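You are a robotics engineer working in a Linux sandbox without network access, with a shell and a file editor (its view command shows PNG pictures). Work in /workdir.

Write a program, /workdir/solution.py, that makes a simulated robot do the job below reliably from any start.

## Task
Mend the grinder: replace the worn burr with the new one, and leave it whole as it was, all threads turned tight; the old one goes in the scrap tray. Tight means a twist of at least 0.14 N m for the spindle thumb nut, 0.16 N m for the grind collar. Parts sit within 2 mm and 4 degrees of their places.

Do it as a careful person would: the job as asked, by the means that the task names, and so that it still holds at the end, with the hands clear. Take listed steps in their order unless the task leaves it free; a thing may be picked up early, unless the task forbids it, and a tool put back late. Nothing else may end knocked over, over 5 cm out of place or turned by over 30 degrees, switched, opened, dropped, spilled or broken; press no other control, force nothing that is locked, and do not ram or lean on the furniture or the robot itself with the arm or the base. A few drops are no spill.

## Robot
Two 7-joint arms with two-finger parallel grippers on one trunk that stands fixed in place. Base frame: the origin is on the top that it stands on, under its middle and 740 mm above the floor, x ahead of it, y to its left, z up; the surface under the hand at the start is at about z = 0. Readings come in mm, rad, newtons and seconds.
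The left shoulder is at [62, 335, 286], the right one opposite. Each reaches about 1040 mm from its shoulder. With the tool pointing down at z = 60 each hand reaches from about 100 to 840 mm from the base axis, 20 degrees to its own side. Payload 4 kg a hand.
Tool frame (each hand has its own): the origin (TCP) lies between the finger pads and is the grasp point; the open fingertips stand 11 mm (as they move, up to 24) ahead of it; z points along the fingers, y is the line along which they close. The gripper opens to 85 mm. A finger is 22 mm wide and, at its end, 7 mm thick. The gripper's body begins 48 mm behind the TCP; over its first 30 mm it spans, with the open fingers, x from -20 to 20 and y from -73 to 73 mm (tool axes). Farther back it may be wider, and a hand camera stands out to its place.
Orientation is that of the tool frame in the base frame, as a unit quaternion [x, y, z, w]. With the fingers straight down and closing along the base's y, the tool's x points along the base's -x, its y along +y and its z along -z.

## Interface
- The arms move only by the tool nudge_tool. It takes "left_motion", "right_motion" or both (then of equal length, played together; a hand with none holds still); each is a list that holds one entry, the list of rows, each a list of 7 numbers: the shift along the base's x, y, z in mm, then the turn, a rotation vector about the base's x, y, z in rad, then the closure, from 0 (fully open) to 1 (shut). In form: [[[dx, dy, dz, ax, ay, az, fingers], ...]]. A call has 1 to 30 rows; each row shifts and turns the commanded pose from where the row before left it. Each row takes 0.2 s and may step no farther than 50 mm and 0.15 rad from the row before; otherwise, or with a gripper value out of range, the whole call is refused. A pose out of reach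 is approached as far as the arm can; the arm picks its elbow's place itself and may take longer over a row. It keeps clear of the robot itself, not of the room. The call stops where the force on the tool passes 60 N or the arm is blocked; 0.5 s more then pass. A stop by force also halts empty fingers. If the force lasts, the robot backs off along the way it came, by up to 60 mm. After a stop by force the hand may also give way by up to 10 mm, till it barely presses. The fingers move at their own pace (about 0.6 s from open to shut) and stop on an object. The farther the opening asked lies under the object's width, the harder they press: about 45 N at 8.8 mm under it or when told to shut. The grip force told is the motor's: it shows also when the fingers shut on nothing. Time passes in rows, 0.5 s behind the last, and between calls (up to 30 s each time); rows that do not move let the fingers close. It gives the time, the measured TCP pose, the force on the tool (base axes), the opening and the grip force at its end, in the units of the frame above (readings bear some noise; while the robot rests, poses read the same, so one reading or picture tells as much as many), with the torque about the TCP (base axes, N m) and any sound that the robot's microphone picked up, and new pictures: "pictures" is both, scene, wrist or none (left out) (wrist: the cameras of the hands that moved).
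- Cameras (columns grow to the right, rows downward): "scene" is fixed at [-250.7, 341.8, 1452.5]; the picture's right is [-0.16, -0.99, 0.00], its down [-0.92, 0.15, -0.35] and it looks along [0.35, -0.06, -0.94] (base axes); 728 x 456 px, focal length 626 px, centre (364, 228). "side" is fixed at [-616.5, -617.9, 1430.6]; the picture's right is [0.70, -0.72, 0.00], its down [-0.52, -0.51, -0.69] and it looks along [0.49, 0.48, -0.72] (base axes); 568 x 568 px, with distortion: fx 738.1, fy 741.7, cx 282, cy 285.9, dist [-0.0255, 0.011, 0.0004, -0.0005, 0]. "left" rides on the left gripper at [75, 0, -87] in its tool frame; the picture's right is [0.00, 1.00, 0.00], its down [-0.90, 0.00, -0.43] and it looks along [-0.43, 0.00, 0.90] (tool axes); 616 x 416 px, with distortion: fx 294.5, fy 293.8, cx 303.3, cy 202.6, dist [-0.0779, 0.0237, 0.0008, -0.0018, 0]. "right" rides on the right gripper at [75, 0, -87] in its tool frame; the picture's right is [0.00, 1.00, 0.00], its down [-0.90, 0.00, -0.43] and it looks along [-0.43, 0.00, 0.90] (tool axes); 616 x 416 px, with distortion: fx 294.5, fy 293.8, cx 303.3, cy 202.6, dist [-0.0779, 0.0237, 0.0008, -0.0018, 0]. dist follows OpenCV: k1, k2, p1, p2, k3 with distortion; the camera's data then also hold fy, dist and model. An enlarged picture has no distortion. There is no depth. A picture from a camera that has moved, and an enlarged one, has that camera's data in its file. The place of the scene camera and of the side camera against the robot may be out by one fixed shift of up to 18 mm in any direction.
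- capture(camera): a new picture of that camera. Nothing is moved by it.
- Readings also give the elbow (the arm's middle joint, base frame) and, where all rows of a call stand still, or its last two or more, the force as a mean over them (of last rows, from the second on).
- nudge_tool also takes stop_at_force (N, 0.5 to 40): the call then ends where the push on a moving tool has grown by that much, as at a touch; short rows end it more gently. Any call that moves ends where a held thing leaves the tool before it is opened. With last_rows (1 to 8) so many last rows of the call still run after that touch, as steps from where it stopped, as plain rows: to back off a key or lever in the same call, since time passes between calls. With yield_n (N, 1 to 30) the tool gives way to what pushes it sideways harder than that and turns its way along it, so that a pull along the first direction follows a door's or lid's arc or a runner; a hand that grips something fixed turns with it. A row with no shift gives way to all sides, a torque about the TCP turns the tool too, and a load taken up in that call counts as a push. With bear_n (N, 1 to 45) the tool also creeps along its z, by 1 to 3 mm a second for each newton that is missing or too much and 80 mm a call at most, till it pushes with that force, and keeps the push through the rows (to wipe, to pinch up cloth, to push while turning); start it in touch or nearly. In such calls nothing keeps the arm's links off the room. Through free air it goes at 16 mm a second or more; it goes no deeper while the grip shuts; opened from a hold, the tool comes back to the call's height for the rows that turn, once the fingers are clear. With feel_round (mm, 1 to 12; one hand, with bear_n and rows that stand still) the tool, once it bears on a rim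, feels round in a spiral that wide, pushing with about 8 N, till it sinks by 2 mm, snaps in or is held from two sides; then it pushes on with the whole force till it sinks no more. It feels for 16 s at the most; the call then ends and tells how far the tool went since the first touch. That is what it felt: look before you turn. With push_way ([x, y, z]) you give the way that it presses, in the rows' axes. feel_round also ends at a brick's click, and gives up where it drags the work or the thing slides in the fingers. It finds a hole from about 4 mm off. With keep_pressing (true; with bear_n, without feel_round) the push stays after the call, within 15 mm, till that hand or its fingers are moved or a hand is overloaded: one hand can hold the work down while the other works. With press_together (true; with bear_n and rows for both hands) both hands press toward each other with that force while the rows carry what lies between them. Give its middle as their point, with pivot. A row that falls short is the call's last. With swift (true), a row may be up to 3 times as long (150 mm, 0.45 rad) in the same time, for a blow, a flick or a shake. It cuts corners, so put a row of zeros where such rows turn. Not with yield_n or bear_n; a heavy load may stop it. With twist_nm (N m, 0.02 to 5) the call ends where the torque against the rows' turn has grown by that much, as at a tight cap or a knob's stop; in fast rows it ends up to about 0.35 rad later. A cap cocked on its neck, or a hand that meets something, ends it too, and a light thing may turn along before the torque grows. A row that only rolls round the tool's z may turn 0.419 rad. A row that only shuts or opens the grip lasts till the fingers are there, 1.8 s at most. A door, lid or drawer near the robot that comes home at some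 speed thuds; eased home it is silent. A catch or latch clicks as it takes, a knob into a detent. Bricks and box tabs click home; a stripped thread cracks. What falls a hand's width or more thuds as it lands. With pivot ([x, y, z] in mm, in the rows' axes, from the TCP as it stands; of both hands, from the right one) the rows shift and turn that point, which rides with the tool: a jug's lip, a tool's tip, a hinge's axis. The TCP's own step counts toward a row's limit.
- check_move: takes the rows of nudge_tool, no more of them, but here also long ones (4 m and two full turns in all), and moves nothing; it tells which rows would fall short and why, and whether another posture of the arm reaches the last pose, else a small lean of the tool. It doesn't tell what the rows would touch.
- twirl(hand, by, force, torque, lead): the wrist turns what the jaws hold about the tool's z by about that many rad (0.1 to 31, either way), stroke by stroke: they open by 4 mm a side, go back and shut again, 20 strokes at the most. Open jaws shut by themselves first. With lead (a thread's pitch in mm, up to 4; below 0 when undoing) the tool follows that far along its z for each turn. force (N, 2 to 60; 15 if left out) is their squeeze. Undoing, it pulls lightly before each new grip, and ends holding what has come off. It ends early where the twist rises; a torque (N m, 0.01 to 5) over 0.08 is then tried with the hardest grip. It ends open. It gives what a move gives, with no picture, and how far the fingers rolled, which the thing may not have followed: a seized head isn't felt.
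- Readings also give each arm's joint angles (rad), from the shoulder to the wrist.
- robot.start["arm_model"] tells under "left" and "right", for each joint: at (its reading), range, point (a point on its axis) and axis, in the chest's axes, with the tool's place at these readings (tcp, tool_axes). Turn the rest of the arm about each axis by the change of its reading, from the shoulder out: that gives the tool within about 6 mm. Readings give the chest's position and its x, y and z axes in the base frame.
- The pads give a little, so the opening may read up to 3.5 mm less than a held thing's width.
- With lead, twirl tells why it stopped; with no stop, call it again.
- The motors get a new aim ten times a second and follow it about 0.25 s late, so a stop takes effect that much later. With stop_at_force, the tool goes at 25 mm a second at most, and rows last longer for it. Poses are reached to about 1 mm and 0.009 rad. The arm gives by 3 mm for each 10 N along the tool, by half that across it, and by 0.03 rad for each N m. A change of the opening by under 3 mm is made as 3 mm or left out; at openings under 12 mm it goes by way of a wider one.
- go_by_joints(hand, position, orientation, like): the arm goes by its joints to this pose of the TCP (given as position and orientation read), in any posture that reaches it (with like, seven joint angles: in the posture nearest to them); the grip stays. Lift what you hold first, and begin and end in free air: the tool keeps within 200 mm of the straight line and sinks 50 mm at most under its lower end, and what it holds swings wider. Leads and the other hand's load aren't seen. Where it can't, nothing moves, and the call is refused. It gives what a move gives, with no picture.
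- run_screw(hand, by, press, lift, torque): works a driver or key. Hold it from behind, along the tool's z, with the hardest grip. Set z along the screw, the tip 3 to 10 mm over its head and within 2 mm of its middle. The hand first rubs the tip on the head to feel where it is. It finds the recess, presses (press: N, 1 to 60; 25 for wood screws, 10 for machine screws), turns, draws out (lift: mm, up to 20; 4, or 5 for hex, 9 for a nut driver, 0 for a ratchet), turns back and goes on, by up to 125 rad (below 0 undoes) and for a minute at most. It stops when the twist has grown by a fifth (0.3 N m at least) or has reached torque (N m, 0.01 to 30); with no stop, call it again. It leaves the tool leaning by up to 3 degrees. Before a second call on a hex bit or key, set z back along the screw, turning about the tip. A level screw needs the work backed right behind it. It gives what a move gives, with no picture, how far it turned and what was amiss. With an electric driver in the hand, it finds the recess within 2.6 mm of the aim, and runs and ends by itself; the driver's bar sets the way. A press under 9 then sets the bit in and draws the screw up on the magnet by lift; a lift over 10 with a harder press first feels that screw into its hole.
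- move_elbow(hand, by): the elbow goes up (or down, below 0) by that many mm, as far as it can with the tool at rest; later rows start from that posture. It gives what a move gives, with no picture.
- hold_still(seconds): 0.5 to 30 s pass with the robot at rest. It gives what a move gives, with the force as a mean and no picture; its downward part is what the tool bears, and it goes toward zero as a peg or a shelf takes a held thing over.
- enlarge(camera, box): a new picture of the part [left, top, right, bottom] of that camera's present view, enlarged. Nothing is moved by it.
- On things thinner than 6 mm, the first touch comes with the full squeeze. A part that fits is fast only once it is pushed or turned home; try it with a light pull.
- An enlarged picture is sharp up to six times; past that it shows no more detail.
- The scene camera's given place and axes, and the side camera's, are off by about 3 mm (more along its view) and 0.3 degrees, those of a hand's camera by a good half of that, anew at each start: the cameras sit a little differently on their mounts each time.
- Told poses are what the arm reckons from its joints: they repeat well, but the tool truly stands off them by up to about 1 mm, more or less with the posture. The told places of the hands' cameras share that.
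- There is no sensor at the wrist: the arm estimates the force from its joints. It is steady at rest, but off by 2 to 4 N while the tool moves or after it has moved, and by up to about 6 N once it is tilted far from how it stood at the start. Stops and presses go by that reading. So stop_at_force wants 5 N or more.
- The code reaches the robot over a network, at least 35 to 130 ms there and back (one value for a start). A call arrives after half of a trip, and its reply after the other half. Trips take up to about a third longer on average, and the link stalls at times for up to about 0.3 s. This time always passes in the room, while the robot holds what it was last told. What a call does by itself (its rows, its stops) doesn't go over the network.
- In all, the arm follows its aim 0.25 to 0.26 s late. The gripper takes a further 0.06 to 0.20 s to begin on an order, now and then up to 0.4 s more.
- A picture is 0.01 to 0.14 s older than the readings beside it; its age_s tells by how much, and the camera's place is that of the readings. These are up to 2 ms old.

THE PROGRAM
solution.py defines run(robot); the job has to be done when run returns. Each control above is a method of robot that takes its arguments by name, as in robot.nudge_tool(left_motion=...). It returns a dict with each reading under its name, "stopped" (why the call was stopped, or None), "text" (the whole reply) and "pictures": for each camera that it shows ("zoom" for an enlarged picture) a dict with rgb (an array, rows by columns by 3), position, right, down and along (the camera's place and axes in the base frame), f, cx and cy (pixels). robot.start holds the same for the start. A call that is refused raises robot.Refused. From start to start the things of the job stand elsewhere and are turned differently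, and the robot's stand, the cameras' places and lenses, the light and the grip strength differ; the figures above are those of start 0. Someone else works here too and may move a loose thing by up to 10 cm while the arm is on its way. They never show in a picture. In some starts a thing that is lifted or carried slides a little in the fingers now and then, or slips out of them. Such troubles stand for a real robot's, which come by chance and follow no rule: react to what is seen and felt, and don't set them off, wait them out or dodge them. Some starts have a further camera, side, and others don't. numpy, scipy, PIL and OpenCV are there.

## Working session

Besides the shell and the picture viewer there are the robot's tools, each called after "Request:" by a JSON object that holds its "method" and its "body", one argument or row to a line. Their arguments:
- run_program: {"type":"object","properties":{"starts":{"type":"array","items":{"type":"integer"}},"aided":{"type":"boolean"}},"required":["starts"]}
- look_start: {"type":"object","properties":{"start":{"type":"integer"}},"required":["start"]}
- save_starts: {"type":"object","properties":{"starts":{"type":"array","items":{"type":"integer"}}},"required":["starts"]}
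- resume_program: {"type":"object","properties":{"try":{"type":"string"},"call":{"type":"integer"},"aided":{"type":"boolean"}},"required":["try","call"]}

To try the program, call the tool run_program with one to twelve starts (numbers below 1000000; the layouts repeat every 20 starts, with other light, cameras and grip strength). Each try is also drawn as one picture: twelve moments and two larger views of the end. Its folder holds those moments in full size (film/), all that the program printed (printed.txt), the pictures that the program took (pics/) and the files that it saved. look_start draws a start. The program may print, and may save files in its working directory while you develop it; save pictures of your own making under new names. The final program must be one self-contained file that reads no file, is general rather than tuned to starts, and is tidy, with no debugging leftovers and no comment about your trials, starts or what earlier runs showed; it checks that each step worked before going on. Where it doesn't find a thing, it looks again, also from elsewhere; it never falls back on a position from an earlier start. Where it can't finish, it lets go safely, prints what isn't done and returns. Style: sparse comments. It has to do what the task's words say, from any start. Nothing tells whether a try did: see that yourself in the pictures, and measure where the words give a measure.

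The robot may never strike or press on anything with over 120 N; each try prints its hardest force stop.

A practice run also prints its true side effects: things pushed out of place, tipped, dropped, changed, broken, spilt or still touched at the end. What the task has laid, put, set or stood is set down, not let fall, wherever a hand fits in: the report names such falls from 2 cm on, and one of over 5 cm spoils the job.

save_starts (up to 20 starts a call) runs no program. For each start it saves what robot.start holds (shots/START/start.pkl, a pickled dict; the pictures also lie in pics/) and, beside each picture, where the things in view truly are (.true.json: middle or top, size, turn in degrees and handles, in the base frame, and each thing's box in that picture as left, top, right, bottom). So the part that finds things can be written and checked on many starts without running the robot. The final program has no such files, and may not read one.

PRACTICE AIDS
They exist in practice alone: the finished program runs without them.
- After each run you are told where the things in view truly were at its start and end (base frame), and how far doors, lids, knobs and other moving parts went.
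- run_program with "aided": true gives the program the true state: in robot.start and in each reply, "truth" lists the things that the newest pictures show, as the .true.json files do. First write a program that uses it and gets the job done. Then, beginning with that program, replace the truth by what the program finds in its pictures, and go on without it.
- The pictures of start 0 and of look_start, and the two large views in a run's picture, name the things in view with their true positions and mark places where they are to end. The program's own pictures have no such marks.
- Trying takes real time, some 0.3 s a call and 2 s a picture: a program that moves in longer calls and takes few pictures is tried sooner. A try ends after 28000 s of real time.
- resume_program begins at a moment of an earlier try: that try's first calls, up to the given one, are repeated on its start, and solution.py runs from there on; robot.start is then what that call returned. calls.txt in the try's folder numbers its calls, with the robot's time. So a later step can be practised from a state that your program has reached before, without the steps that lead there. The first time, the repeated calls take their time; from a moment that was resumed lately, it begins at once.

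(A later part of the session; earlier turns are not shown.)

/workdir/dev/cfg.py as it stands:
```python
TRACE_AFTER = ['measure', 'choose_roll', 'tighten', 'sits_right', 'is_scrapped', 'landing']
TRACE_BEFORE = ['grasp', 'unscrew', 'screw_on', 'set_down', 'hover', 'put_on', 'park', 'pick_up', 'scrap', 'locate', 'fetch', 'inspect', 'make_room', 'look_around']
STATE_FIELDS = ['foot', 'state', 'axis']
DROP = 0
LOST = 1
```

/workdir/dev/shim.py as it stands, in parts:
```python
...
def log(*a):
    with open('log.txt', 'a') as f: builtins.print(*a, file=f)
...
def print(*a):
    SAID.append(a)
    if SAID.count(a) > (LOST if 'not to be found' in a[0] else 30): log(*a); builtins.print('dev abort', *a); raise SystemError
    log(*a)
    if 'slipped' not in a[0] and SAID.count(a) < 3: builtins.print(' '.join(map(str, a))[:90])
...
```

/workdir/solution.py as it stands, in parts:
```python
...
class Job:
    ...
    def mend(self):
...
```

```bash
cd /workdir && sed -n 860,1300p solution.py
```

```text
        if not seen_from_afar:
            raise Setback("the scrap tray is not to be seen")

    def inspect(self, part, place):
        """Notes how the part lies, if it is near the place."""
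        views = []
        for look in ASKANCE:
            with suppress(Setback):
                self.travel(self.vantages(place, ROLLS, part, (1.2, 1.6, 2, 2.4), look))
                views.append(self.hand.close_up(place, 1.3 * part.radius + 26))
        if len(views) < 2:
            return False
        middle, axis, support = find_pose(part, views, place)
        others = [other for other in self.parts if other.state != "lost" and other.radius >= part.radius]
        taken = [other.middle for other in others] + self.dead_ends
        if support < part.radius ** -0.5 or any(np.linalg.norm(middle - point) < 19 for point in taken):
            return False
        part.foot, part.axis, part.state = middle - part.waist * axis, axis, "loose"
        if axis[2] > 0.985 and part.foot[2] < 2.5:
            part.foot, part.axis = at_height(middle, 0), UP
        elif axis[2] > 0.985 and apart(middle, self.table.axis) < 4 and -3 < part.foot[2] - part.seat < 10:
            part.state = "fitted"
        return True

    def guesses(self, part, last):
        """Where to look for a part: where it was, at patches on the table, then on the ledges."""
        table = self.table
        z = (part.radius + part.height / 2) / 2
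        if apart(last, table.axis) < 150 and last[2] > 100:
            yield self.seat(part) + (part.waist + part.entry / 2) * UP
        if last[2] < 60:
            yield at_height(last, z)
        spots = [last[:2] + 80 * level(angle) for angle in (0, 2.1, 4.2)]
        unexplained = np.ones(GRID.shape[:2], np.float32)
        for count in range(14):
            for spot in spots:
                with suppress(Setback):
                    view = self.hover(spot)
                    table.note_tray(view)
                    unexplained *= view.plan(ndimage.binary_erosion(view.colours["table"], iterations=4), 1.4 * z) < 0.5
            best = table.likeliest_patch(unexplained, part, last)
            if apart(spots, best).min() < 150:
                yield at_height(best, z)
                unexplained[apart(GRID, best) < part.radius + 25] = 0
            spots = [best]
            if count == 3:
                yield from sorted(table.ledges() + z * UP, key=lambda place: apart(place, last))

    def locate(self, part):
        last = at_height(self.table.axis, 80) if part.foot is None else part.middle
        part.state = "lost"
        self.hand.open(85)
        if not any(self.inspect(part, place) for place in self.guesses(part, last)):
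            self.dead_ends.clear()
            raise Impasse(f"the {part.name} is not to be found")

    def neighbours(self, part, within):
        near = [other for other in self.parts if other is not part and other.state == "loose"]
        near.sort(key=lambda other: apart(other.middle, part.middle))
        return [other for other in near if apart(other.middle, part.middle) < within]

    def look_around(self, part):
        """Brings the map up to date on the things that may have been moved next to the part."""
        self.table.note_tray(self.hover(part.middle))
        for other in self.neighbours(part, 190):
            foot = self.measure(other, other.foot, reach=24)
            if foot is None or foot[2] != other.foot[2]:
                self.locate(other)
            else:
                other.foot = foot

    # Picking up

    def grasp(self, part, roll):
        hand = self.hand
        hand.go(hand.over(at_height(part.foot, hand.aim[2]), roll))
        hand.go(hand.over(part.foot + (part.height + 30) * UP, roll))
        if hand.feel_to(part.foot[2] + part.grip, 9, step=5):
            raise Setback(f"the fingers met something at the {part.name}")
        hand.grip(part, part.width)

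    def take_off(self, part):
        hand = self.hand
        hand.open(part.opening)
        foot = self.on_grinder(part)
        part.foot, part.axis = self.seat(part) if foot is None else foot, UP
        if foot is None:
            return
        self.grasp(part, 0)
        if part.thread:
            self.table.axis = foot[:2]
            self.unscrew(part)
        if hand.feel_to(hand.at[2] + 8, 40, step=4):
            raise Setback(f"the {part.name} sticks")
        part.state = "held"
        hand.rise(hand.at[2] + part.entry + 6)

    def pick_up(self, part):
        trust_map = False
        for _ in range(4):
            self.hand.open(part.opening)
            roll = self.choose_roll(part, part.foot)
            foot = None if roll is None else self.measure(part, part.foot, [roll], reach=24)
            if foot is None or foot[2] != 0:
                return
            moved, part.foot = apart(foot, part.foot), foot
            if self.table.stray_near(self.table.note(self.hand.view()), foot) and not trust_map:
                trust_map = True
                with suppress(Setback):
                    self.look_around(part)
            elif moved < 2:
                self.grasp(part, roll)
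                part.state = "held"
                return

    def take_upright(self, part):
        if part.state == "fitted":
            self.take_off(part)
        elif part.state == "loose" and part.axis[2] == 1 and part.foot[2] == 0:
            self.pick_up(part)
        return part.state == "held"

    def take(self, part):
        """Gets the part upright into the fingers from wherever it is."""
        for _ in range(5):
            if self.take_upright(part):
                return
            self.locate(part)
            if self.take_upright(part):
                return
            self.fetch(part, self.park)
        raise Impasse(f"the {part.name} can't be stood up")

    def grips(self, part):
        """Ways to take the part as it lies, each with a cost for the tilt that it would leave."""
        tilt, bearing = np.arccos(np.clip(part.axis[2], -1, 1)), self.hand.bearing(part.middle)
        heading = np.arctan2(part.axis[1], part.axis[0]) - bearing
        if np.sin(tilt) < 0.2:
            sides = [(roll, np.pi * (tilt > 1)) for roll in ROLLS]
        else:
            sides = [(wrap(heading), tilt), (wrap(heading + np.pi), -tilt)]
        for (roll, lean), pitch in product(sides, PITCHES):
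            rest = np.clip(pitch + lean, PITCHES[0], PITCHES[-1])
            if 0.75 * np.arctan(part.radius / part.waist) < abs(pitch + lean - rest) < np.pi / 2:
                rest = np.clip(pitch + lean - np.sign(lean) * np.pi / 2, PITCHES[0], PITCHES[-1])
            strain = abs(pitch) * (0.2 + 0.4 * abs(np.cos(roll)))
            yield abs(pitch + lean - rest) + strain, roll, pitch, 2 * part.radius, rest
        # Skew grips only get a part out of a tight corner.
        for skew, pitch in product(np.arange(20) * np.pi / 10 if np.sin(tilt) > 0.2 else (), PITCHES[1::2]):
            across = local(part.points(), part.middle[:2], level(bearing + heading + skew))[:, 1]
            width = round(2 * np.abs(across).max())
            if part.radius < 25 or abs(np.sin(skew)) < 0.6:
                yield 2 + abs(pitch) + width / (4 * part.radius), wrap(heading + skew), pitch, width, 0.0

    def fetch(self, part, deliver):
        """Takes a part that lies badly and turns it toward upright on its way."""
        hand = self.hand
        options = []
        for play, margin, risk in ((PLAY, 4, 0), (9, 0, 0.8)):
            heights = self.table.heights(margin, without=part)
            grips = [grip for grip in self.grips(part) if grip[3] + play <= 85]
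            for (cost, roll, pitch, width, rest), depth in product(grips, (8, 5, 2.5, 0)):
                outline = np.vstack([hand.underside(width), hand.underside(width + play)])
                stance = hand.over(part.middle, roll, (0, 0, outline[:, 2].max() - depth), pitch)
                point, turn = hand.pose(stance)
                if hand.in_range(stance) and clearance(heights, (point, turn), outline) > 0.8:
                    cost += risk + 0.6 * np.exp(-depth / 2)
                    cost += sum((turn * failed.inv()).magnitude() < 0.3 for failed in self.failed_grips)
                    options.append((cost, stance, width, play, rest))
        options.sort(key=lambda option: option[0])
        for _, stance, width, play, rest in options[:40]:
            above = stance + np.eye(6)[2] * (np.ptp(part.points()[:, 2]) + 15)
            if self.route(above, stance) is not None:
                self.failed_grips.append(hand.pose(stance)[1])
                hand.open(width + play)
                self.travel([above])
                if hand.feel_to(stance[2], 9, step=5) and hand.at[2] > stance[2] + 3:
                    raise Setback(f"the fingers met something at the {part.name}")
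                hand.open(0)
                hand.grip(part, np.clip(hand.width, min(part.height, width), width), rest)
                part.state, self.failed_grips = "held", []
                return deliver(part)
        self.make_room(part)

    def make_room(self, part):
        for other in self.neighbours(part, 130):
            if self.take_upright(other):
                return self.park(other, [part.middle])
        self.dead_ends.append(part.middle)
        raise Impasse(f"the {part.name} can't be taken where it is")

    # Setting down

    def landing(self, spot, tips=(0,)):
        """A clear stance in reach in which the load touches down at the spot."""
        hand = self.hand
        heights = self.table.heights(margin=8)
        outline = hand.underside(hand.width + PLAY)
        easiest = np.pi / 2 if abs(hand.rest_pitch) > 0.3 else 0
        for tip, roll in product(tips, sorted(ROLLS, key=lambda roll: abs(abs(roll) - easiest))):
            stance = hand.over(spot, roll, hand.to_tool(hand.held.middle), hand.rest_pitch + tip)
            point, turn = hand.pose(stance)
            stance[2] += spot[2] - (point + turn.apply(outline))[:, 2].min()
            if clearance(heights, hand.pose(stance), outline) > -0.5 and self.route(stance) is not None:
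                return stance
        return None

    def set_down(self, part, stance, floor):
        hand = self.hand
        self.travel([stance + np.eye(6)[2] * 18])
        if not hand.feel_to(stance[2] - 12, 6):
            raise Setback(f"the {part.name} met nothing to stand on")
        hand.open(hand.width + PLAY)
        part.state = "loose"
        if part.axis[2] > 0.9:
            part.foot, part.axis = at_height(part.foot, floor), UP
        hand.rise(part.points()[:, 2].max() + 40)

    def parking_spots(self, part):
        """Bare places with room around them, well within reach; the best first."""
        table = self.table
        heights = table.heights()
        room, open_space = room_around(~table.seen_bare | (heights > 0)), room_around(heights > 60)
        reach, other = (apart(GRID, hand.shoulder) for hand in self.hands)
        far = np.maximum(reach, apart(GRID, self.fitter.shoulder))
        wants = [(room, part.radius + 55, 8), (open_space, 150, 4), (reach, 350, 4), (-far, -590, 4), (other, 330, 4)]
        cost = apart(GRID, table.axis) + sum(weight * np.maximum(least - value, 0) for value, least, weight in wants)
        cost[(room < part.radius + 20) | (reach < 280) | (far > 650) | (other < 220) | (GRID[..., 0] < 50)] = np.inf
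        while np.isfinite(cost.min()):
            spot = at_height(GRID.reshape(-1, 2)[cost.argmin()], 0)
            cost[apart(GRID, spot) < 40] = np.inf
            yield spot

    def park(self, part, shun=()):
        for spot in self.parking_spots(part):
            if any(apart(spot, place) < 140 for place in shun) or self.choose_roll(part, spot, ROLLS[:9]) is None:
                continue
            stance = self.landing(spot)
            if stance is not None:
                self.travel(self.vantages(spot, (stance[3], *ROLLS), scales=(1.6, 2, 2.4)))
                view = self.table.note(self.hand.view())
                if view.plan(view.colours["table"])[apart(GRID, spot) < part.radius + 10].mean() > 0.97:
                    return self.set_down(part, stance, 0)
        raise Setback(f"there is no room for the {part.name}")

    def scrap(self, part):
        self.find_tray()
        spots = GRID[::3, ::3][self.table.in_tray(GRID[::3, ::3], -part.radius - 16)]
        spots = spots[np.argsort(apart(spots, self.table.tray[0]))]
        for tips, spot in product([(0,), (-0.2, 0.2), (-0.4, 0.4)], spots):
            stance = self.landing(at_height(spot, TRAY_FLOOR), tips)
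            if stance is not None:
                self.set_down(part, stance, TRAY_FLOOR)
                self.laid_in_tray = True
                return
        raise Impasse("the scrap tray is out of reach")

    def is_scrapped(self, part):
        self.find_tray()
        foot = self.measure(part, part.foot, reach=20)
        if foot is None:
            self.locate(part)
        return self.table.in_tray(part.middle if foot is None else foot, -12)

    # Threads

    def regrip(self, part, z, roll):
        hand = self.hand
        hand.open(part.width + 10)
        part.foot, part.axis = at_height(self.table.axis, z - part.grip), UP
        hand.roll_to(at_height(part.foot, z), roll)
        hand.grip(part, part.width)

    def unscrew(self, part):
        """Each stroke ends with a light pull, which a free part follows."""
        hand = self.hand
        z, lead = hand.aim[2], part.lead / (2 * np.pi)
        pull = [[0, 0, 1.5, 0, 0, 0]] * 2
        for _ in range(24):
            start, before = hand.now()[3], hand.at[2]
            if hand.play(hand.rolling(STROKE - start, (STROKE - start) * lead + 1) + pull, twist_nm=0.7):
                hand.play(pull)
            risen = (hand.now()[3] - start) * lead
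            if hand.at[2] > before + risen + 2:
                return
            z = min(z + risen, part.seat + part.grip + part.thread)
            hand.play([[0, 0, hand.at[2] - hand.aim[2], 0, 0, 0]])
            self.regrip(part, z, -STROKE)
        raise Setback(f"the {part.name} does not come off")

    def screw_on(self, part):
        hand = self.hand
        turned = 0
        for _ in range(30):
            start = hand.now()[3]
            angle = -STROKE - start
            hand.play(hand.rolling(angle, angle * part.lead / (2 * np.pi) - 0.5), twist_nm=0.3)
            turned += (start - hand.now()[3]) / (2 * np.pi)
            if turned > part.turns - 0.02 and self.tighten(part):
                return
            self.regrip(part, part.seat + part.grip + max(part.turns - turned, 0) * part.lead, STROKE)
        raise Setback(f"the {part.name} does not turn tight")

    def twist(self):
        self.hand.play(self.hand.rolling(-0.04))
        return self.hand.moment[2]

    def tighten(self, part):
        """Turns on in small steps till the twist is over the part's by well more than its noise."""
        hand = self.hand
        hand.open(part.width + 10)
        hand.roll_to(at_height(self.table.axis, hand.at[2] + 1), 0.6)
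        idle = [self.twist() for _ in range(8)]
        hand.grip(part, part.width)
        latest = []
        for _ in range(28):
            latest.insert(0, self.twist() - np.mean(idle))
            for count in range(2, min(len(latest), 8) + 1):
                if np.mean(latest[:count]) > part.tight + 0.25 * np.sqrt(1 / count + 1 / len(idle)):
                    return True
        return False

    # Putting together

    def put_on(self, part, below):
        hand = self.hand
        foot = self.on_grinder(below)
        if foot is None:
            raise Setback(f"the {below.name} is not to be seen on the grinder")
        if below is NECK or below.thread or apart(foot, self.table.axis) > 2:
            self.table.axis = foot[:2]
        offset = hand.held_foot * [1, 0, 0]
        rest = part.seat + part.grip + part.thread
        hand.go(hand.over(at_height(self.table.axis, hand.aim[2]), 0, offset))
        hand.go(hand.over(self.seat(part) + (part.grip + part.entry + 12) * UP, 0, offset))
        hand.feel_to(rest - 4, 6)
        if hand.at[2] > rest + 1.6:
            hand.play([[0] * 6] * 2, bear_n=12, feel_round=3)
        if abs(hand.at[2] - rest) > 1.6:
            raise Setback(f"the {part.name} does not go on")
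        part.state = "fitted"

    def sits_right(self, part):
        self.hand.open(part.opening)
        self.hand.rise(part.seat + part.height + 40)
        foot = self.on_grinder(part)
        return foot is not None and foot[2] == part.seat and apart(foot, self.table.axis) < (4 if part.thread else 1.6)

    # The whole job

    def put_aside(self, part):
        self.take(part)
        self.park(part)

    def throw_out(self, part):
        if not self.table.tray:
            self.find_tray()
        if self.laid_in_tray and self.is_scrapped(part):
            return
        self.take(part)
        self.scrap(part)
        if not self.is_scrapped(part):
            raise Setback(f"the {part.name} is not in the tray")

    def fit(self, part, below):
        if part.state == "fitted":
            self.put_aside(part)
        self.take(part)
        self.put_on(part, below)
        if part.thread:
            self.screw_on(part)
        if not self.sits_right(part):
            raise Setback(f"the {part.name} does not sit right")

    def bring_in(self, part):
        self.locate(part)
        self.fetch(part, self.scrap if part is self.worn else self.park)

    def steps(self):
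        order = [NECK, self.new] + self.covers[::-1]
        return [
            ("find the grinder", self.get_ready, ()),
            *[(f"take off the {part.name}", self.put_aside, (part,)) for part in self.covers],
            ("scrap the worn burr", self.throw_out, (self.worn,)),
            *[(f"fit the {part.name}", self.fit, (part, below)) for below, part in zip(order, order[1:])],
            ("check the scrap tray", self.throw_out, (self.worn,)),
        ]

    def let_go(self, part):
        hand = self.hand
        hand.feel_to(0, 6)
        hand.open(85)
        part.state = "lost"
        hand.rise(hand.at[2] + 60)

    def back_off(self):
        """Gets the hand clear and empty."""
        hand = self.hand
        with suppress(Setback, self.robot.Refused):
            if not hand.held or hand.held.state != "held":
                hand.open(hand.width + 14)
            hand.rise(min(hand.at[2] + 60, 280))
        for put_down in (self.park, self.park, self.park, self.let_go):
            with suppress(Setback, self.robot.Refused):
                if hand.held:
                    put_down(hand.held)

    def attempt(self, step, *arguments):
        patience = 9
        while patience > 0:
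            try:
                step(*arguments)
                return True
            except (Setback, self.robot.Refused) as setback:
                print(f"Setback: {setback}")
                patience -= 3 if isinstance(setback, Impasse) else 1
                self.back_off()
        return False

    def accomplish(self, step, parts):
        """Does a step; if that fails, the other hand brings the part within reach for another go."""
        if self.attempt(step, *parts):
            return True
        swap_hands = partial(self.attempt, self.stand_aside, self.table.axis)
        if not parts or parts[0].state == "fitted" or not swap_hands():
            return False
        self.attempt(self.bring_in, parts[0])
        return swap_hands() and parts[0].state == "loose" and self.attempt(step, *parts)

    def mend(self):
        steps = self.steps()
        while steps and self.accomplish(*steps[0][1:]):
            steps.pop(0)
        with suppress(Setback, self.robot.Refused):
            self.hand.rise(300)
        print("Not done: " + ", ".join(step[0] for step in steps) if steps else "The grinder is mended.")


def run(robot):
    Job(robot).mend()
```

Request:
{"method": "run_program", "body": {
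  "starts": [110,111,112,113,114,115,116,117,118,119],
  "aided": false
}}

```text
start 110: the program ran to its end; ended at 844 s after 568 calls; force stops 0; side effects: none; picture: runs/036_start110/film.png
truly, at the start (base frame, mm): new burr middle [146.0, 46.0, 11.0], turned -58.0 degrees; amber bean hopper middle [252.0, 204.0, 179.0], turned -76.0 degrees; timber hopper lid middle [252.0, 204.0, 215.0], turned -76.0 degrees; grind collar middle [252.0, 204.0, 139.0], turned -76.0 degrees; decaf scrap top [330.0, -75.0, 4.0], turned -76.0 degrees; decaf grinder body middle [230.0, 199.0, 79.0], turned -76.0 degrees; scrap tray middle [330.0, -75.0, 13.0], turned -76.0 degrees
truly, at the end (base frame, mm): new burr middle [252.0, 204.0, 137.0], turned -65.0 degrees; amber bean hopper middle [252.0, 205.0, 179.0], turned -72.0 degrees; timber hopper lid middle [252.0, 205.0, 215.0], turned -76.0 degrees; grind collar middle [252.0, 204.0, 139.0], turned -159.0 degrees; worn burr middle [332.0, -71.0, 15.0], turned -103.0 degrees; decaf scrap top [330.0, -75.0, 4.0], turned -76.0 degrees; scrap tray middle [330.0, -75.0, 13.0], turned -76.0 degrees; decaf grinder body middle [230.0, 199.0, 79.0], turned -76.0 degrees
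Setback: the hopper slipped out of the fingers
The grinder is mended.

start 111: the program ran to its end; ended at 790 s after 534 calls; force stops 0; side effects: none; picture: runs/036_start111/film.png
truly, at the start (base frame, mm): new burr middle [509.0, 121.0, 11.0], turned -140.0 degrees; amber bean hopper middle [550.0, -103.0, 179.0], turned 175.0 degrees; timber hopper lid middle [550.0, -103.0, 215.0], turned 175.0 degrees; grind collar middle [550.0, -103.0, 139.0], turned 175.0 degrees; decaf scrap top [260.0, -86.0, 4.0], turned 175.0 degrees
truly, at the end (base frame, mm): new burr middle [550.0, -103.0, 137.0], turned -161.0 degrees; amber bean hopper middle [550.0, -103.0, 179.0], turned 174.0 degrees; timber hopper lid middle [550.0, -103.0, 215.0], turned 174.0 degrees; grind collar middle [550.0, -103.0, 139.0], turned 92.0 degrees; worn burr middle [260.0, -85.0, 15.0], turned -159.0 degrees; decaf scrap top [260.0, -86.0, 4.0], turned 175.0 degrees; scrap tray middle [260.0, -86.0, 13.0], turned 175.0 degrees; decaf grinder body middle [552.0, -81.0, 79.0], turned 175.0 degrees
The grinder is mended.

start 112: the program ran to its end; ended at 848 s after 594 calls; force stops 0; side effects: none; picture: runs/036_start112/film.png
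truly, at the start (base frame, mm): new burr middle [337.0, -59.0, 11.0], turned 134.0 degrees; amber bean hopper middle [144.0, 84.0, 179.0], turned 15.0 degrees; timber hopper lid middle [144.0, 84.0, 215.0], turned 15.0 degrees; grind collar middle [144.0, 84.0, 139.0], turned 15.0 degrees; decaf scrap top [422.0, 167.0, 4.0], turned 15.0 degrees; scrap tray middle [422.0, 167.0, 13.0], turned 15.0 degrees
truly, at the end (base frame, mm): new burr middle [144.0, 84.0, 137.0], turned 167.0 degrees; amber bean hopper middle [144.0, 83.0, 179.0], turned 15.0 degrees; timber hopper lid middle [144.0, 83.0, 215.0], turned 2.0 degrees; grind collar middle [144.0, 84.0, 139.0], turned -66.0 degrees; worn burr middle [417.0, 168.0, 15.0], turned 8.0 degrees; decaf scrap top [422.0, 167.0, 4.0], turned 15.0 degrees; scrap tray middle [422.0, 167.0, 13.0], turned 15.0 degrees; decaf grinder body middle [150.0, 62.0, 79.0], turned 15.0 degrees
The grinder is mended.

start 113: the program ran to its end; ended at 829 s after 550 calls; force stops 0; side effects: none; picture: runs/036_start113/film.png
truly, at the start (base frame, mm): new burr middle [144.0, 69.0, 11.0], turned 100.0 degrees; amber bean hopper middle [318.0, 146.0, 179.0], turned -102.0 degrees; timber hopper lid middle [318.0, 146.0, 215.0], turned -102.0 degrees; grind collar middle [318.0, 146.0, 139.0], turned -102.0 degrees; decaf scrap top [269.0, -140.0, 4.0], turned -102.0 degrees; decaf grinder body middle [296.0, 150.0, 79.0], turned -102.0 degrees; scrap tray middle [269.0, -140.0, 13.0], turned -102.0 degrees
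truly, at the end (base frame, mm): new burr middle [319.0, 146.0, 137.0], turned 82.0 degrees; amber bean hopper middle [319.0, 146.0, 179.0], turned -102.0 degrees; timber hopper lid middle [318.0, 146.0, 215.0], turned -102.0 degrees; grind collar middle [318.0, 146.0, 139.0], turned -21.0 degrees; worn burr middle [272.0, -144.0, 15.0], turned -139.0 degrees; decaf scrap top [269.0, -140.0, 4.0], turned -102.0 degrees; scrap tray middle [269.0, -140.0, 13.0], turned -102.0 degrees; decaf grinder body middle [296.0, 150.0, 79.0], turned -102.0 degrees
The grinder is mended.

start 114: the program ran to its end; ended at 795 s after 553 calls; force stops 0; side effects: none; picture: runs/036_start114/film.png
truly, at the start (base frame, mm): new burr middle [226.0, -18.0, 11.0], turned -80.0 degrees; amber bean hopper middle [294.0, 134.0, 179.0], turned -90.0 degrees; timber hopper lid middle [294.0, 134.0, 215.0], turned -90.0 degrees; grind collar middle [294.0, 134.0, 139.0], turned -90.0 degrees; decaf scrap top [303.0, -156.0, 4.0], turned -90.0 degrees; decaf grinder body middle [272.0, 134.0, 79.0], turned -90.0 degrees; scrap tray middle [303.0, -156.0, 13.0], turned -90.0 degrees
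truly, at the end (base frame, mm): new burr middle [295.0, 134.0, 137.0], turned -63.0 degrees; amber bean hopper middle [295.0, 134.0, 179.0], turned -91.0 degrees; timber hopper lid middle [295.0, 134.0, 215.0], turned -90.0 degrees; grind collar middle [294.0, 134.0, 139.0], turned -173.0 degrees; worn burr middle [308.0, -156.0, 15.0], turned -118.0 degrees; decaf scrap top [303.0, -156.0, 4.0], turned -90.0 degrees; scrap tray middle [303.0, -156.0, 13.0], turned -90.0 degrees; decaf grinder body middle [272.0, 134.0, 79.0], turned -90.0 degrees
The grinder is mended.

start 115: the program ran to its end; ended at 789 s after 557 calls; force stops 0; side effects: none; picture: runs/036_start115/film.png
truly, at the start (base frame, mm): new burr middle [278.0, 22.0, 11.0], turned 9.0 degrees; amber bean hopper middle [383.0, 131.0, 179.0], turned -103.0 degrees; timber hopper lid middle [383.0, 131.0, 215.0], turned -103.0 degrees; grind collar middle [383.0, 131.0, 139.0], turned -103.0 degrees; decaf scrap top [328.0, -154.0, 4.0], turned -103.0 degrees; decaf grinder body middle [361.0, 136.0, 79.0], turned -103.0 degrees; scrap tray middle [328.0, -154.0, 13.0], turned -103.0 degrees
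truly, at the end (base frame, mm): new burr middle [383.0, 131.0, 137.0], turned -30.0 degrees; amber bean hopper middle [383.0, 131.0, 179.0], turned -103.0 degrees; timber hopper lid middle [384.0, 132.0, 215.0], turned -103.0 degrees; grind collar middle [383.0, 131.0, 139.0], turned 176.0 degrees; worn burr middle [334.0, -156.0, 15.0], turned -136.0 degrees; decaf scrap top [328.0, -154.0, 4.0], turned -103.0 degrees; scrap tray middle [328.0, -154.0, 13.0], turned -103.0 degrees; decaf grinder body middle [361.0, 136.0, 79.0], turned -103.0 degrees
Setback: the worn burr slipped out of the fingers
The grinder is mended.

start 116: the program ran to its end; ended at 855 s after 551 calls; force stops 0; side effects: none; picture: runs/036_start116/film.png
truly, at the start (base frame, mm): new burr middle [215.0, -80.0, 11.0], turned 120.0 degrees; amber bean hopper middle [273.0, 81.0, 179.0], turned -85.0 degrees; timber hopper lid middle [273.0, 81.0, 215.0], turned -85.0 degrees; grind collar middle [273.0, 81.0, 139.0], turned -85.0 degrees; decaf scrap top [311.0, -207.0, 4.0], turned -85.0 degrees; decaf grinder body middle [251.0, 79.0, 79.0], turned -85.0 degrees; scrap tray middle [311.0, -207.0, 13.0], turned -85.0 degrees; grinder leaflet middle [452.0, 413.0, 133.0], turned -84.0 degrees
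truly, at the end (base frame, mm): new burr middle [273.0, 82.0, 137.0], turned 123.0 degrees; amber bean hopper middle [273.0, 81.0, 179.0], turned -84.0 degrees; timber hopper lid middle [274.0, 81.0, 215.0], turned -84.0 degrees; grind collar middle [273.0, 81.0, 139.0], turned -168.0 degrees; worn burr middle [309.0, -204.0, 15.0], turned -119.0 degrees; decaf scrap top [311.0, -207.0, 4.0], turned -85.0 degrees; scrap tray middle [311.0, -207.0, 13.0], turned -85.0 degrees; decaf grinder body middle [251.0, 79.0, 79.0], turned -85.0 degrees
The grinder is mended.

start 117: the program ran to its end; ended at 771 s after 534 calls; force stops 0; side effects: none; picture: runs/036_start117/film.png
truly, at the start (base frame, mm): new burr middle [263.0, -59.0, 11.0], turned 96.0 degrees; amber bean hopper middle [411.0, 117.0, 179.0], turned -104.0 degrees; timber hopper lid middle [411.0, 117.0, 215.0], turned -104.0 degrees; grind collar middle [411.0, 117.0, 139.0], turned -104.0 degrees; decaf scrap top [383.0, -44.0, 4.0], turned 75.0 degrees; decaf grinder body middle [389.0, 122.0, 79.0], turned -104.0 degrees; scrap tray middle [383.0, -44.0, 13.0], turned 75.0 degrees
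truly, at the end (base frame, mm): new burr middle [411.0, 117.0, 137.0], turned 94.0 degrees; amber bean hopper middle [410.0, 117.0, 179.0], turned -105.0 degrees; timber hopper lid middle [411.0, 117.0, 215.0], turned -105.0 degrees; grind collar middle [411.0, 117.0, 139.0], turned 174.0 degrees; worn burr middle [379.0, -49.0, 15.0], turned -150.0 degrees; decaf scrap top [383.0, -44.0, 4.0], turned 75.0 degrees; scrap tray middle [383.0, -44.0, 13.0], turned 75.0 degrees; decaf grinder body middle [389.0, 122.0, 79.0], turned -104.0 degrees
The grinder is mended.

start 118: the program ran to its end; ended at 1011 s after 744 calls; force stops 0; side effects: none; picture: runs/036_start118/film.png
truly, at the start (base frame, mm): new burr middle [197.0, 104.0, 11.0], turned -66.0 degrees; amber bean hopper middle [387.0, 119.0, 179.0], turned -120.0 degrees; timber hopper lid middle [387.0, 119.0, 215.0], turned -120.0 degrees; grind collar middle [387.0, 119.0, 139.0], turned -120.0 degrees; decaf scrap top [250.0, -137.0, 4.0], turned -120.0 degrees; decaf grinder body middle [367.0, 130.0, 79.0], turned -120.0 degrees
truly, at the end (base frame, mm): new burr middle [386.0, 119.0, 137.0], turned -84.0 degrees; amber bean hopper middle [387.0, 119.0, 179.0], turned -127.0 degrees; timber hopper lid middle [387.0, 119.0, 215.0], turned -117.0 degrees; grind collar middle [387.0, 119.0, 139.0], turned 156.0 degrees; worn burr middle [248.0, -133.0, 15.0], turned 179.0 degrees; decaf scrap top [250.0, -137.0, 4.0], turned -120.0 degrees; scrap tray middle [250.0, -137.0, 13.0], turned -120.0 degrees; decaf grinder body middle [367.0, 130.0, 79.0], turned -120.0 degrees
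Setback: the nut slipped out of the fingers
Setback: the ring slipped out of the fingers
Setback: the ring does not go on
The grinder is mended.

start 119: the program ran to its end; ended at 878 s after 565 calls; force stops 0; side effects: none; picture: runs/036_start119/film.png
truly, at the start (base frame, mm): new burr middle [287.0, 2.0, 11.0], turned 112.0 degrees; amber bean hopper middle [251.0, 130.0, 179.0], turned -90.0 degrees; timber hopper lid middle [251.0, 130.0, 215.0], turned -90.0 degrees; grind collar middle [251.0, 130.0, 139.0], turned -90.0 degrees; decaf scrap top [260.0, -160.0, 4.0], turned -90.0 degrees; decaf grinder body middle [228.0, 130.0, 79.0], turned -90.0 degrees; grinder leaflet middle [504.0, 381.0, 133.0], turned -92.0 degrees; scrap tray middle [260.0, -160.0, 13.0], turned -90.0 degrees
truly, at the end (base frame, mm): new burr middle [250.0, 130.0, 137.0], turned 124.0 degrees; amber bean hopper middle [250.0, 130.0, 179.0], turned -90.0 degrees; timber hopper lid middle [251.0, 131.0, 215.0], turned -90.0 degrees; grind collar middle [251.0, 130.0, 139.0], turned -173.0 degrees; worn burr middle [260.0, -156.0, 15.0], turned -116.0 degrees; decaf scrap top [260.0, -160.0, 4.0], turned -90.0 degrees; scrap tray middle [260.0, -160.0, 13.0], turned -90.0 degrees; decaf grinder body middle [228.0, 130.0, 79.0], turned -90.0 degrees
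The grinder is mended.
```

View /workdir/runs/036_start118/film.png

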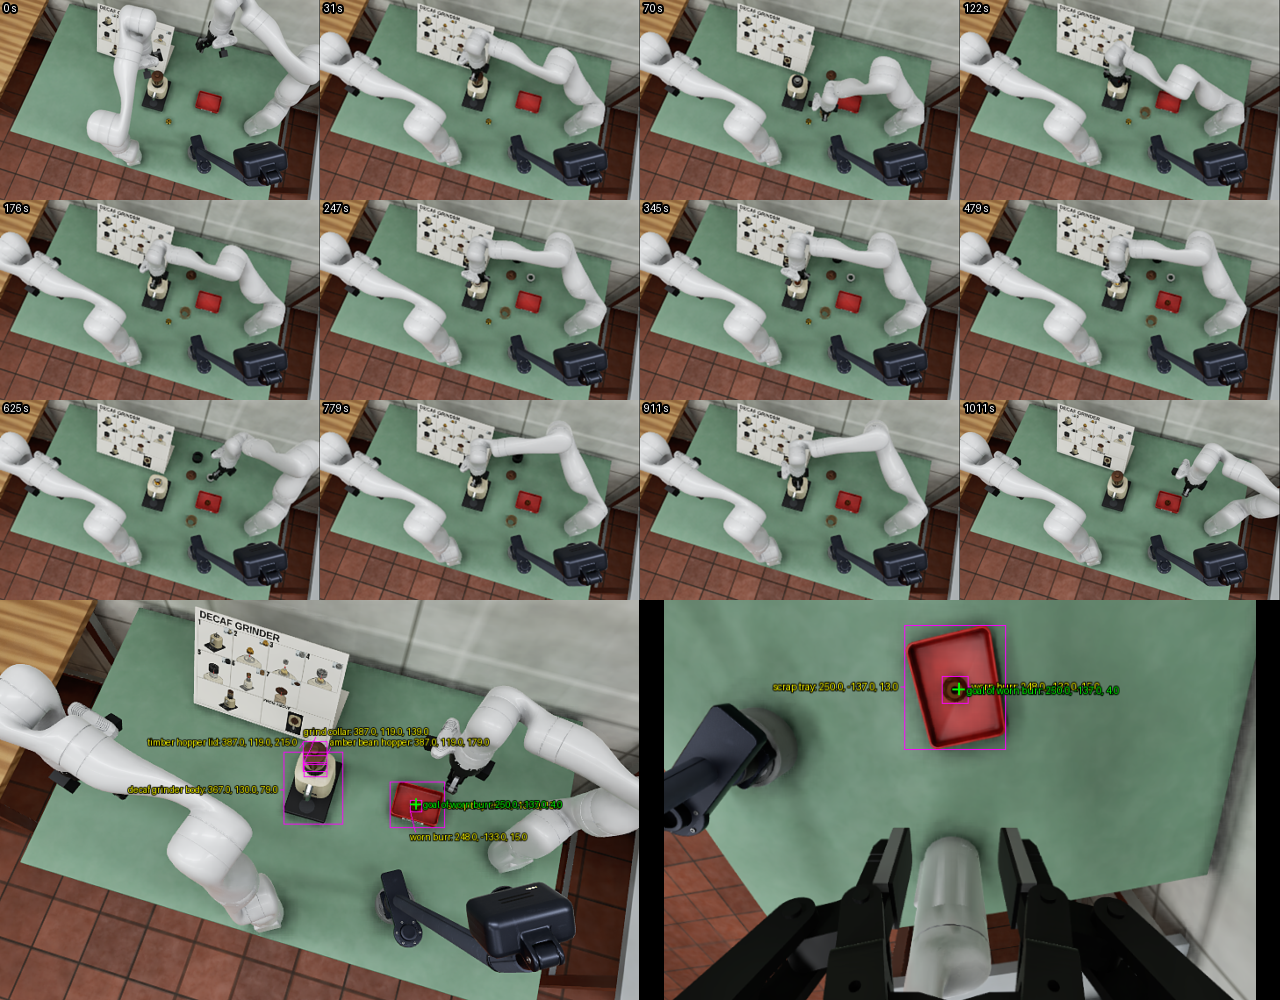

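```bash
cd /workdir && mkdir -p old/v6 && cp src/*.py old/v6/ && cp solution.py old/solution_036.py && ls runs/036_start118 && cat runs/036_start118/printed.txt | cut -c1-400 | tail -12 && sed -n 1,6p runs/036_start118/calls.txt | cut -c1-300 && cat dev/build.py
```

```text
calls.txt
film
film.png
pics
printed.txt
solution.py
Setback: the nut slipped out of the fingers
Setback: the ring slipped out of the fingers
Setback: the ring does not go on
The grinder is mended.
1 0.1 s capture
2 0.2 s capture
3 0.3 s capture
4 0.4 s capture
5 1.0 s check_move
6 5.3 s nudge_tool
import sys,glob,os
# build.py final | dev [stop] | resume RUN_DIR_PREFIX step [stop]
src=''.join(open(f).read() for f in sorted(glob.glob('/workdir/src/*.py')))
mode=sys.argv[1]
if mode!='final':
    res=''; stop=99
    if mode=='resume':
        d=glob.glob('/workdir/runs/'+sys.argv[2]+'*')[0]
        res=open(glob.glob(d+'/**/state%02d.txt'%int(sys.argv[3]),recursive=True)[0]).read()
        import pickle,zlib,base64
        print(d,'call',pickle.loads(zlib.decompress(base64.b64decode(res)))['n'])
        if len(sys.argv)>4: stop=int(sys.argv[4])
    elif len(sys.argv)>2: stop=int(sys.argv[2])
    src+=f'\nRESUME={res!r}\nSTOP={stop}\n'+open('/workdir/dev/cfg.py').read()+open('/workdir/dev/shim.py').read()
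if os.environ.get('DROP'): src+='DROP = '+os.environ['DROP']+'\n'
if os.environ.get('EXP'): src+=open(os.environ['EXP']).read()
compile(src,'solution.py','exec')
open('/workdir/solution.py','w').write(src)
```

```bash
cd /workdir && cat dev/cfg.py dev/shim.py; echo ------; cat dev/e_lost.py; echo -----; cat dev/e_left.py
```

```text
TRACE_AFTER = ['measure', 'choose_roll', 'tighten', 'sits_right', 'is_scrapped', 'landing']
TRACE_BEFORE = ['grasp', 'unscrew', 'screw_on', 'set_down', 'hover', 'put_on', 'park', 'pick_up', 'scrap', 'locate', 'fetch', 'inspect', 'make_room', 'look_around']
STATE_FIELDS = ['foot', 'state', 'axis']
DROP = 0
LOST = 1


# ---- dev shim ----
import pickle, base64, zlib, time, traceback, builtins
np.set_printoptions(suppress=True, precision=2, linewidth=250)
NAMES = {'timber hopper lid': 'lid', 'amber bean hopper': 'hopper', 'grind collar': 'collar', 'outer burr ring': 'ring', 'spindle thumb nut': 'nut', 'worn burr': 'worn burr', 'new burr': 'new burr', 'scrap tray': 'tray', 'decaf grinder body': 'body', 'grinder leaflet': 'leaflet'}
def log(*a):
    with open('log.txt', 'a') as f: builtins.print(*a, file=f)
SAID = []
def print(*a):
    SAID.append(a)
    if SAID.count(a) > (LOST if 'not to be found' in a[0] else 30): log(*a); builtins.print('dev abort', *a); raise SystemError
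    log(*a)
    if 'slipped' not in a[0] and SAID.count(a) < 3: builtins.print(' '.join(map(str, a))[:90])
class Spy:
    def __init__(s, robot, n=0):
        s._r, s.start, s.n, s.t, s.known, s.Refused = robot, robot.start, n, 0, {}, robot.Refused
        s.truth(robot.start); SPY.append(s); s.fuse = None; s.busy = False; s.drops = 0; s.rng = np.random.default_rng()
    def truth(s, r):
        for t in r.get('truth', []) or []:
            n = NAMES.get(t['name'])
            if not n: continue
            v = (t['centre'], t['tilt'], t['yaw'])
            o = s.known.get(n)
            if o is None or np.abs(np.subtract(o[0], v[0])).max() > 0.5 or abs(o[1] - v[1]) > 1:
                log('        TRUTH', n, *v); s.known[n] = v
    def __getattr__(s, name):
        def call(**k):
            job = s.__dict__.get('job'); hd = job and job.hand
            if DROP and name == 'nudge_tool' and hd:
                if not (hd.held and hd.held.state == 'held'): s.fuse = None
                elif len(k) == 1 and not s.busy:
                    if s.fuse is None: s.fuse = s.rng.integers(2, 11) if s.rng.random() < DROP and s.drops < 1 else 9999
                    key = hd.name + '_motion'; rows = k[key][0]
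                    if s.fuse < len(rows):
                        s.busy = True; s.drops += 1; shut = rows[0][6]; wide = max(1 - (hd.width + 5) / 85, 0)
                        log('DROP', hd.held.name)
                        s.nudge_tool(**{key: [rows[:max(s.fuse - 2, 0)] + [r[:6] + [wide] for r in rows[max(s.fuse - 2, 0):s.fuse + 1]]]})
                        r = s.nudge_tool(**{key: [[[0] * 6 + [shut]]]})
                        s.busy = False; s.fuse = 9999
                        return dict(r, stopped='dropped for practice')
                    s.fuse -= len(rows)
            s.n += 1
            r = getattr(s._r, name)(**k)
            s.t = r.get('t', s.t)
            h = next((x for x in ('left', 'right') if x + '_motion' in k), k.get('hand'))
            extra = [l for l in r['text'].split('\n') if not l.startswith(('left_', 'right_', 'chest', 't:', 'stops so', 'truth')) and 'joints allow' not in l]
            if name == 'check_move':
                log(f'    #{s.n} check', r['text'][:300].replace('\n', ' | '))
            elif h:
                rows = np.array(k[h + '_motion'][0]) if h + '_motion' in k else np.zeros((1, 7))
                sh = np.array([62, 335 if h == 'left' else -335])
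                off = local(r[h + '_elbow'], sh, unit(np.array(r[h + '_position'][:2]) - sh))[1]
                log(f'    #{s.n} t{s.t:.1f} {h[0]} n{len(rows)} d{rows[:, :3].sum(0).round(1)} a{rows[:, 5].sum():.2f} o{85 - 85 * rows[-1, 6]:.0f}', {a: b for a, b in k.items() if 'motion' not in a} or '', '->', r[h + '_position'], 'w', r[h + '_width'], 'g', r[h + '_gripper_force'], 'F', r[h + '_contact_force'], 'Mz', r[h + '_moment'][2], 'q7', r[h + '_joint angles'][6], 'el', round(off), [e[:150] for e in extra] or '')
            else:
                log(f'    #{s.n} t{s.t:.1f} {name}', k)
            s.truth(r)
            return r
        return call
def _show(v):
    if isinstance(v, Part): return v.name
    if isinstance(v, View): return 'view'
    if isinstance(v, (tuple, list)): return '(' + ' '.join(map(_show, v)) + ')'
    if isinstance(v, float): return f'{v:.2f}'
    if isinstance(v, np.ndarray) and v.size > 6: return '[..]'
    return str(v)
def _trace(cls, name, before=False):
    f = getattr(cls, name, None)
    if f is None: return
    def g(self, *a, **k):
        if before: log('  >', name, _show(a)[:100])
        r = f(self, *a, **k)
        if not before or r is not None: log('  <', name, _show(a)[:100], '=', _show(r)[:300])
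        return r
    setattr(cls, name, g)
for _n in TRACE_AFTER: _trace(Job, _n)
for _n in TRACE_BEFORE: _trace(Job, _n, True)
_trace(View, 'find_face')
_find_pose = find_pose; SPY = []
def find_pose(part, views, place):
    r = _find_pose(part, views, place); spy = SPY[0]; t = spy.known.get(part.name)
    c = r[0] + (part.height / 2 - part.waist) * r[1]
    log('  POSE', spy.n, part.name, 'at', place.round(), '->', c.round(1), 'tilt', round(np.degrees(np.arccos(r[1][2]))), 'head', round(np.degrees(np.arctan2(r[1][1], r[1][0]))), 'sup', round(r[2], 2), 'truth', t, 'err', t and round(np.linalg.norm(c - t[0]), 1))
    pickle.dump(dict(part=part.name, place=place, truth=t, r=r, views=[dict(rgb=v.rgb.astype(np.uint8), origin=v.origin, axes=v.axes, f=v.f, c=v.c, dist=v.dist) for v in views]), open(f'insp{spy.n:04d}.pkl', 'wb'))
    return r
_grip = Hand.grip
def _g(self, part, width, rest=0.0):
    if np.abs(self.now()[4:]).max() > 0.1 or rest: log('  GRIP', part.name, 'width', width, 'stance', self.now(), 'rest', round(rest, 2), 'joints', self.joints)
    return _grip(self, part, width, rest)
Hand.grip = _g
def _state(job):
    return dict(parts=[dict(p.__dict__) for p in job.parts], table={k: v for k, v in job.table.__dict__.items() if k not in ('parts', 'hands')},
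                hands=[{k: v for k, v in h.__dict__.items() if k not in ('robot', 'held', 'lens')} | {'lens': {k: (v if k != 'rgb' else v[..., :0]) for k, v in h.lens.__dict__.items()}} for h in job.hands], n=job.robot.n, cams=list(job.robot.start['pictures']))
def run(robot):
    spy = Spy(robot)
    first = 0
    if RESUME:
        st = pickle.loads(zlib.decompress(base64.b64decode(RESUME)))
        first, spy.n = st['step'], st['n']
        job = Job.__new__(Job); job.robot = spy; job.failed_grips = []; job.dead_ends = []
        job.parts = grinder_parts(); *job.covers, job.worn, job.new = job.parts
        for p, d in zip(job.parts, st['parts']):
            for k in STATE_FIELDS:
                if k in d: setattr(p, k, d[k])
        job.hands = []
        for d in st['hands']:
            h = Hand.__new__(Hand); h.__dict__.update(d); h.robot = spy; h.held = None; h.rest_pitch = 0
            h.lens = View.__new__(View); h.lens.__dict__.update(d['lens']); job.hands.append(h)
        job.table = Table(job.parts, job.hands); job.table.__dict__.update(st['table'])
        job.fitter = job.hand; job.laid_in_tray = first > 6
        for p in job.parts:
            if p.state == 'fitted' and p.foot is None and first: p.foot = job.seat(p)
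        spy.start = dict(robot.start, pictures=dict.fromkeys(st['cams']))
    else:
        job = Job(spy)
    spy.job = job; attempt = job.accomplish; count = [first]; steps = job.steps()
    def wrapped(*a):
        log('STEP', count[0], steps[min(count[0], len(steps) - 1)][0], 'call', spy.n, 't', spy.t, 'cpu', round(time.process_time(), 1))
        open(f'state{count[0]:02d}.txt', 'w').write(base64.b64encode(zlib.compress(pickle.dumps(dict(_state(job), step=count[0])))).decode())
        if count[0] >= STOP: raise SystemError('stop')
        count[0] += 1; spy.drops = 0
        r = attempt(*a)
        if count[0] == 1: log('  camera', job.hand.camera_error, 'axis', job.table.axis, 'front yaw', job.table.front is not None and np.degrees(np.arctan2(job.table.front[0], -job.table.front[1])).round(), 'tray', job.table.tray, 'burr', job.new.foot)
        return r
    job.accomplish = wrapped
    job.steps = lambda: steps[first:]
    try:
        if 'experiment' in globals(): experiment(job, spy)
        else: job.mend()
    except SystemError: pass
    except Exception: log(traceback.format_exc()); builtins.print(traceback.format_exc()[-400:])
    log('END call', spy.n, 't', spy.t, 'cpu', round(time.process_time(), 1))
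------

def experiment(job, spy):
    h = job.hand; h.read(spy.start); h.aim, h.aim_turn, h.opening = h.at, h.turn, round(h.width)
    p = job.steps()[0][2][0]; p.state, p.foot = 'lost', h.at - p.grip * UP
    job.mend()
-----

def experiment(job, spy):
    orig = job.stand_aside
    def first():
        job.hands.sort(key=lambda h: h.name == 'left'); job.stand_aside = orig; orig()
    job.stand_aside = first
    job.mend()
```

```bash
cd /workdir && cat > dev/e_noside.py <<'EOF'

def experiment(job, spy):
    global likely_places
    spy.start = dict(spy.start, pictures={k: v for k, v in spy.start['pictures'].items() if k != 'side'})
    kind = int(abs(spy.start['right_position'][0]) * 10) % 3
    builtins.print('kind', kind)
    real, misses = likely_places, [kind]
    def blind(views, colour, z, radius):
        if colour == 'timber' and misses[0] > 0:
            misses[0] -= 1
            return []
        return real(views, colour, z, radius)
    likely_places = blind
    attempt, fails = job.attempt, {job.new.name, job.covers[kind + 2].name}
    def once(step, *a):
        if step == job.fit and a[0].name in fails:
            fails.discard(a[0].name); log('FORCED bring_in', a[0].name)
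            return False
        return attempt(step, *a)
    job.attempt = once
    job.mend()
EOF
EXP=dev/e_noside.py python3 dev/build.py dev && tail -3 solution.py
```

```text
        return attempt(step, *a)
    job.attempt = once
    job.mend()
```

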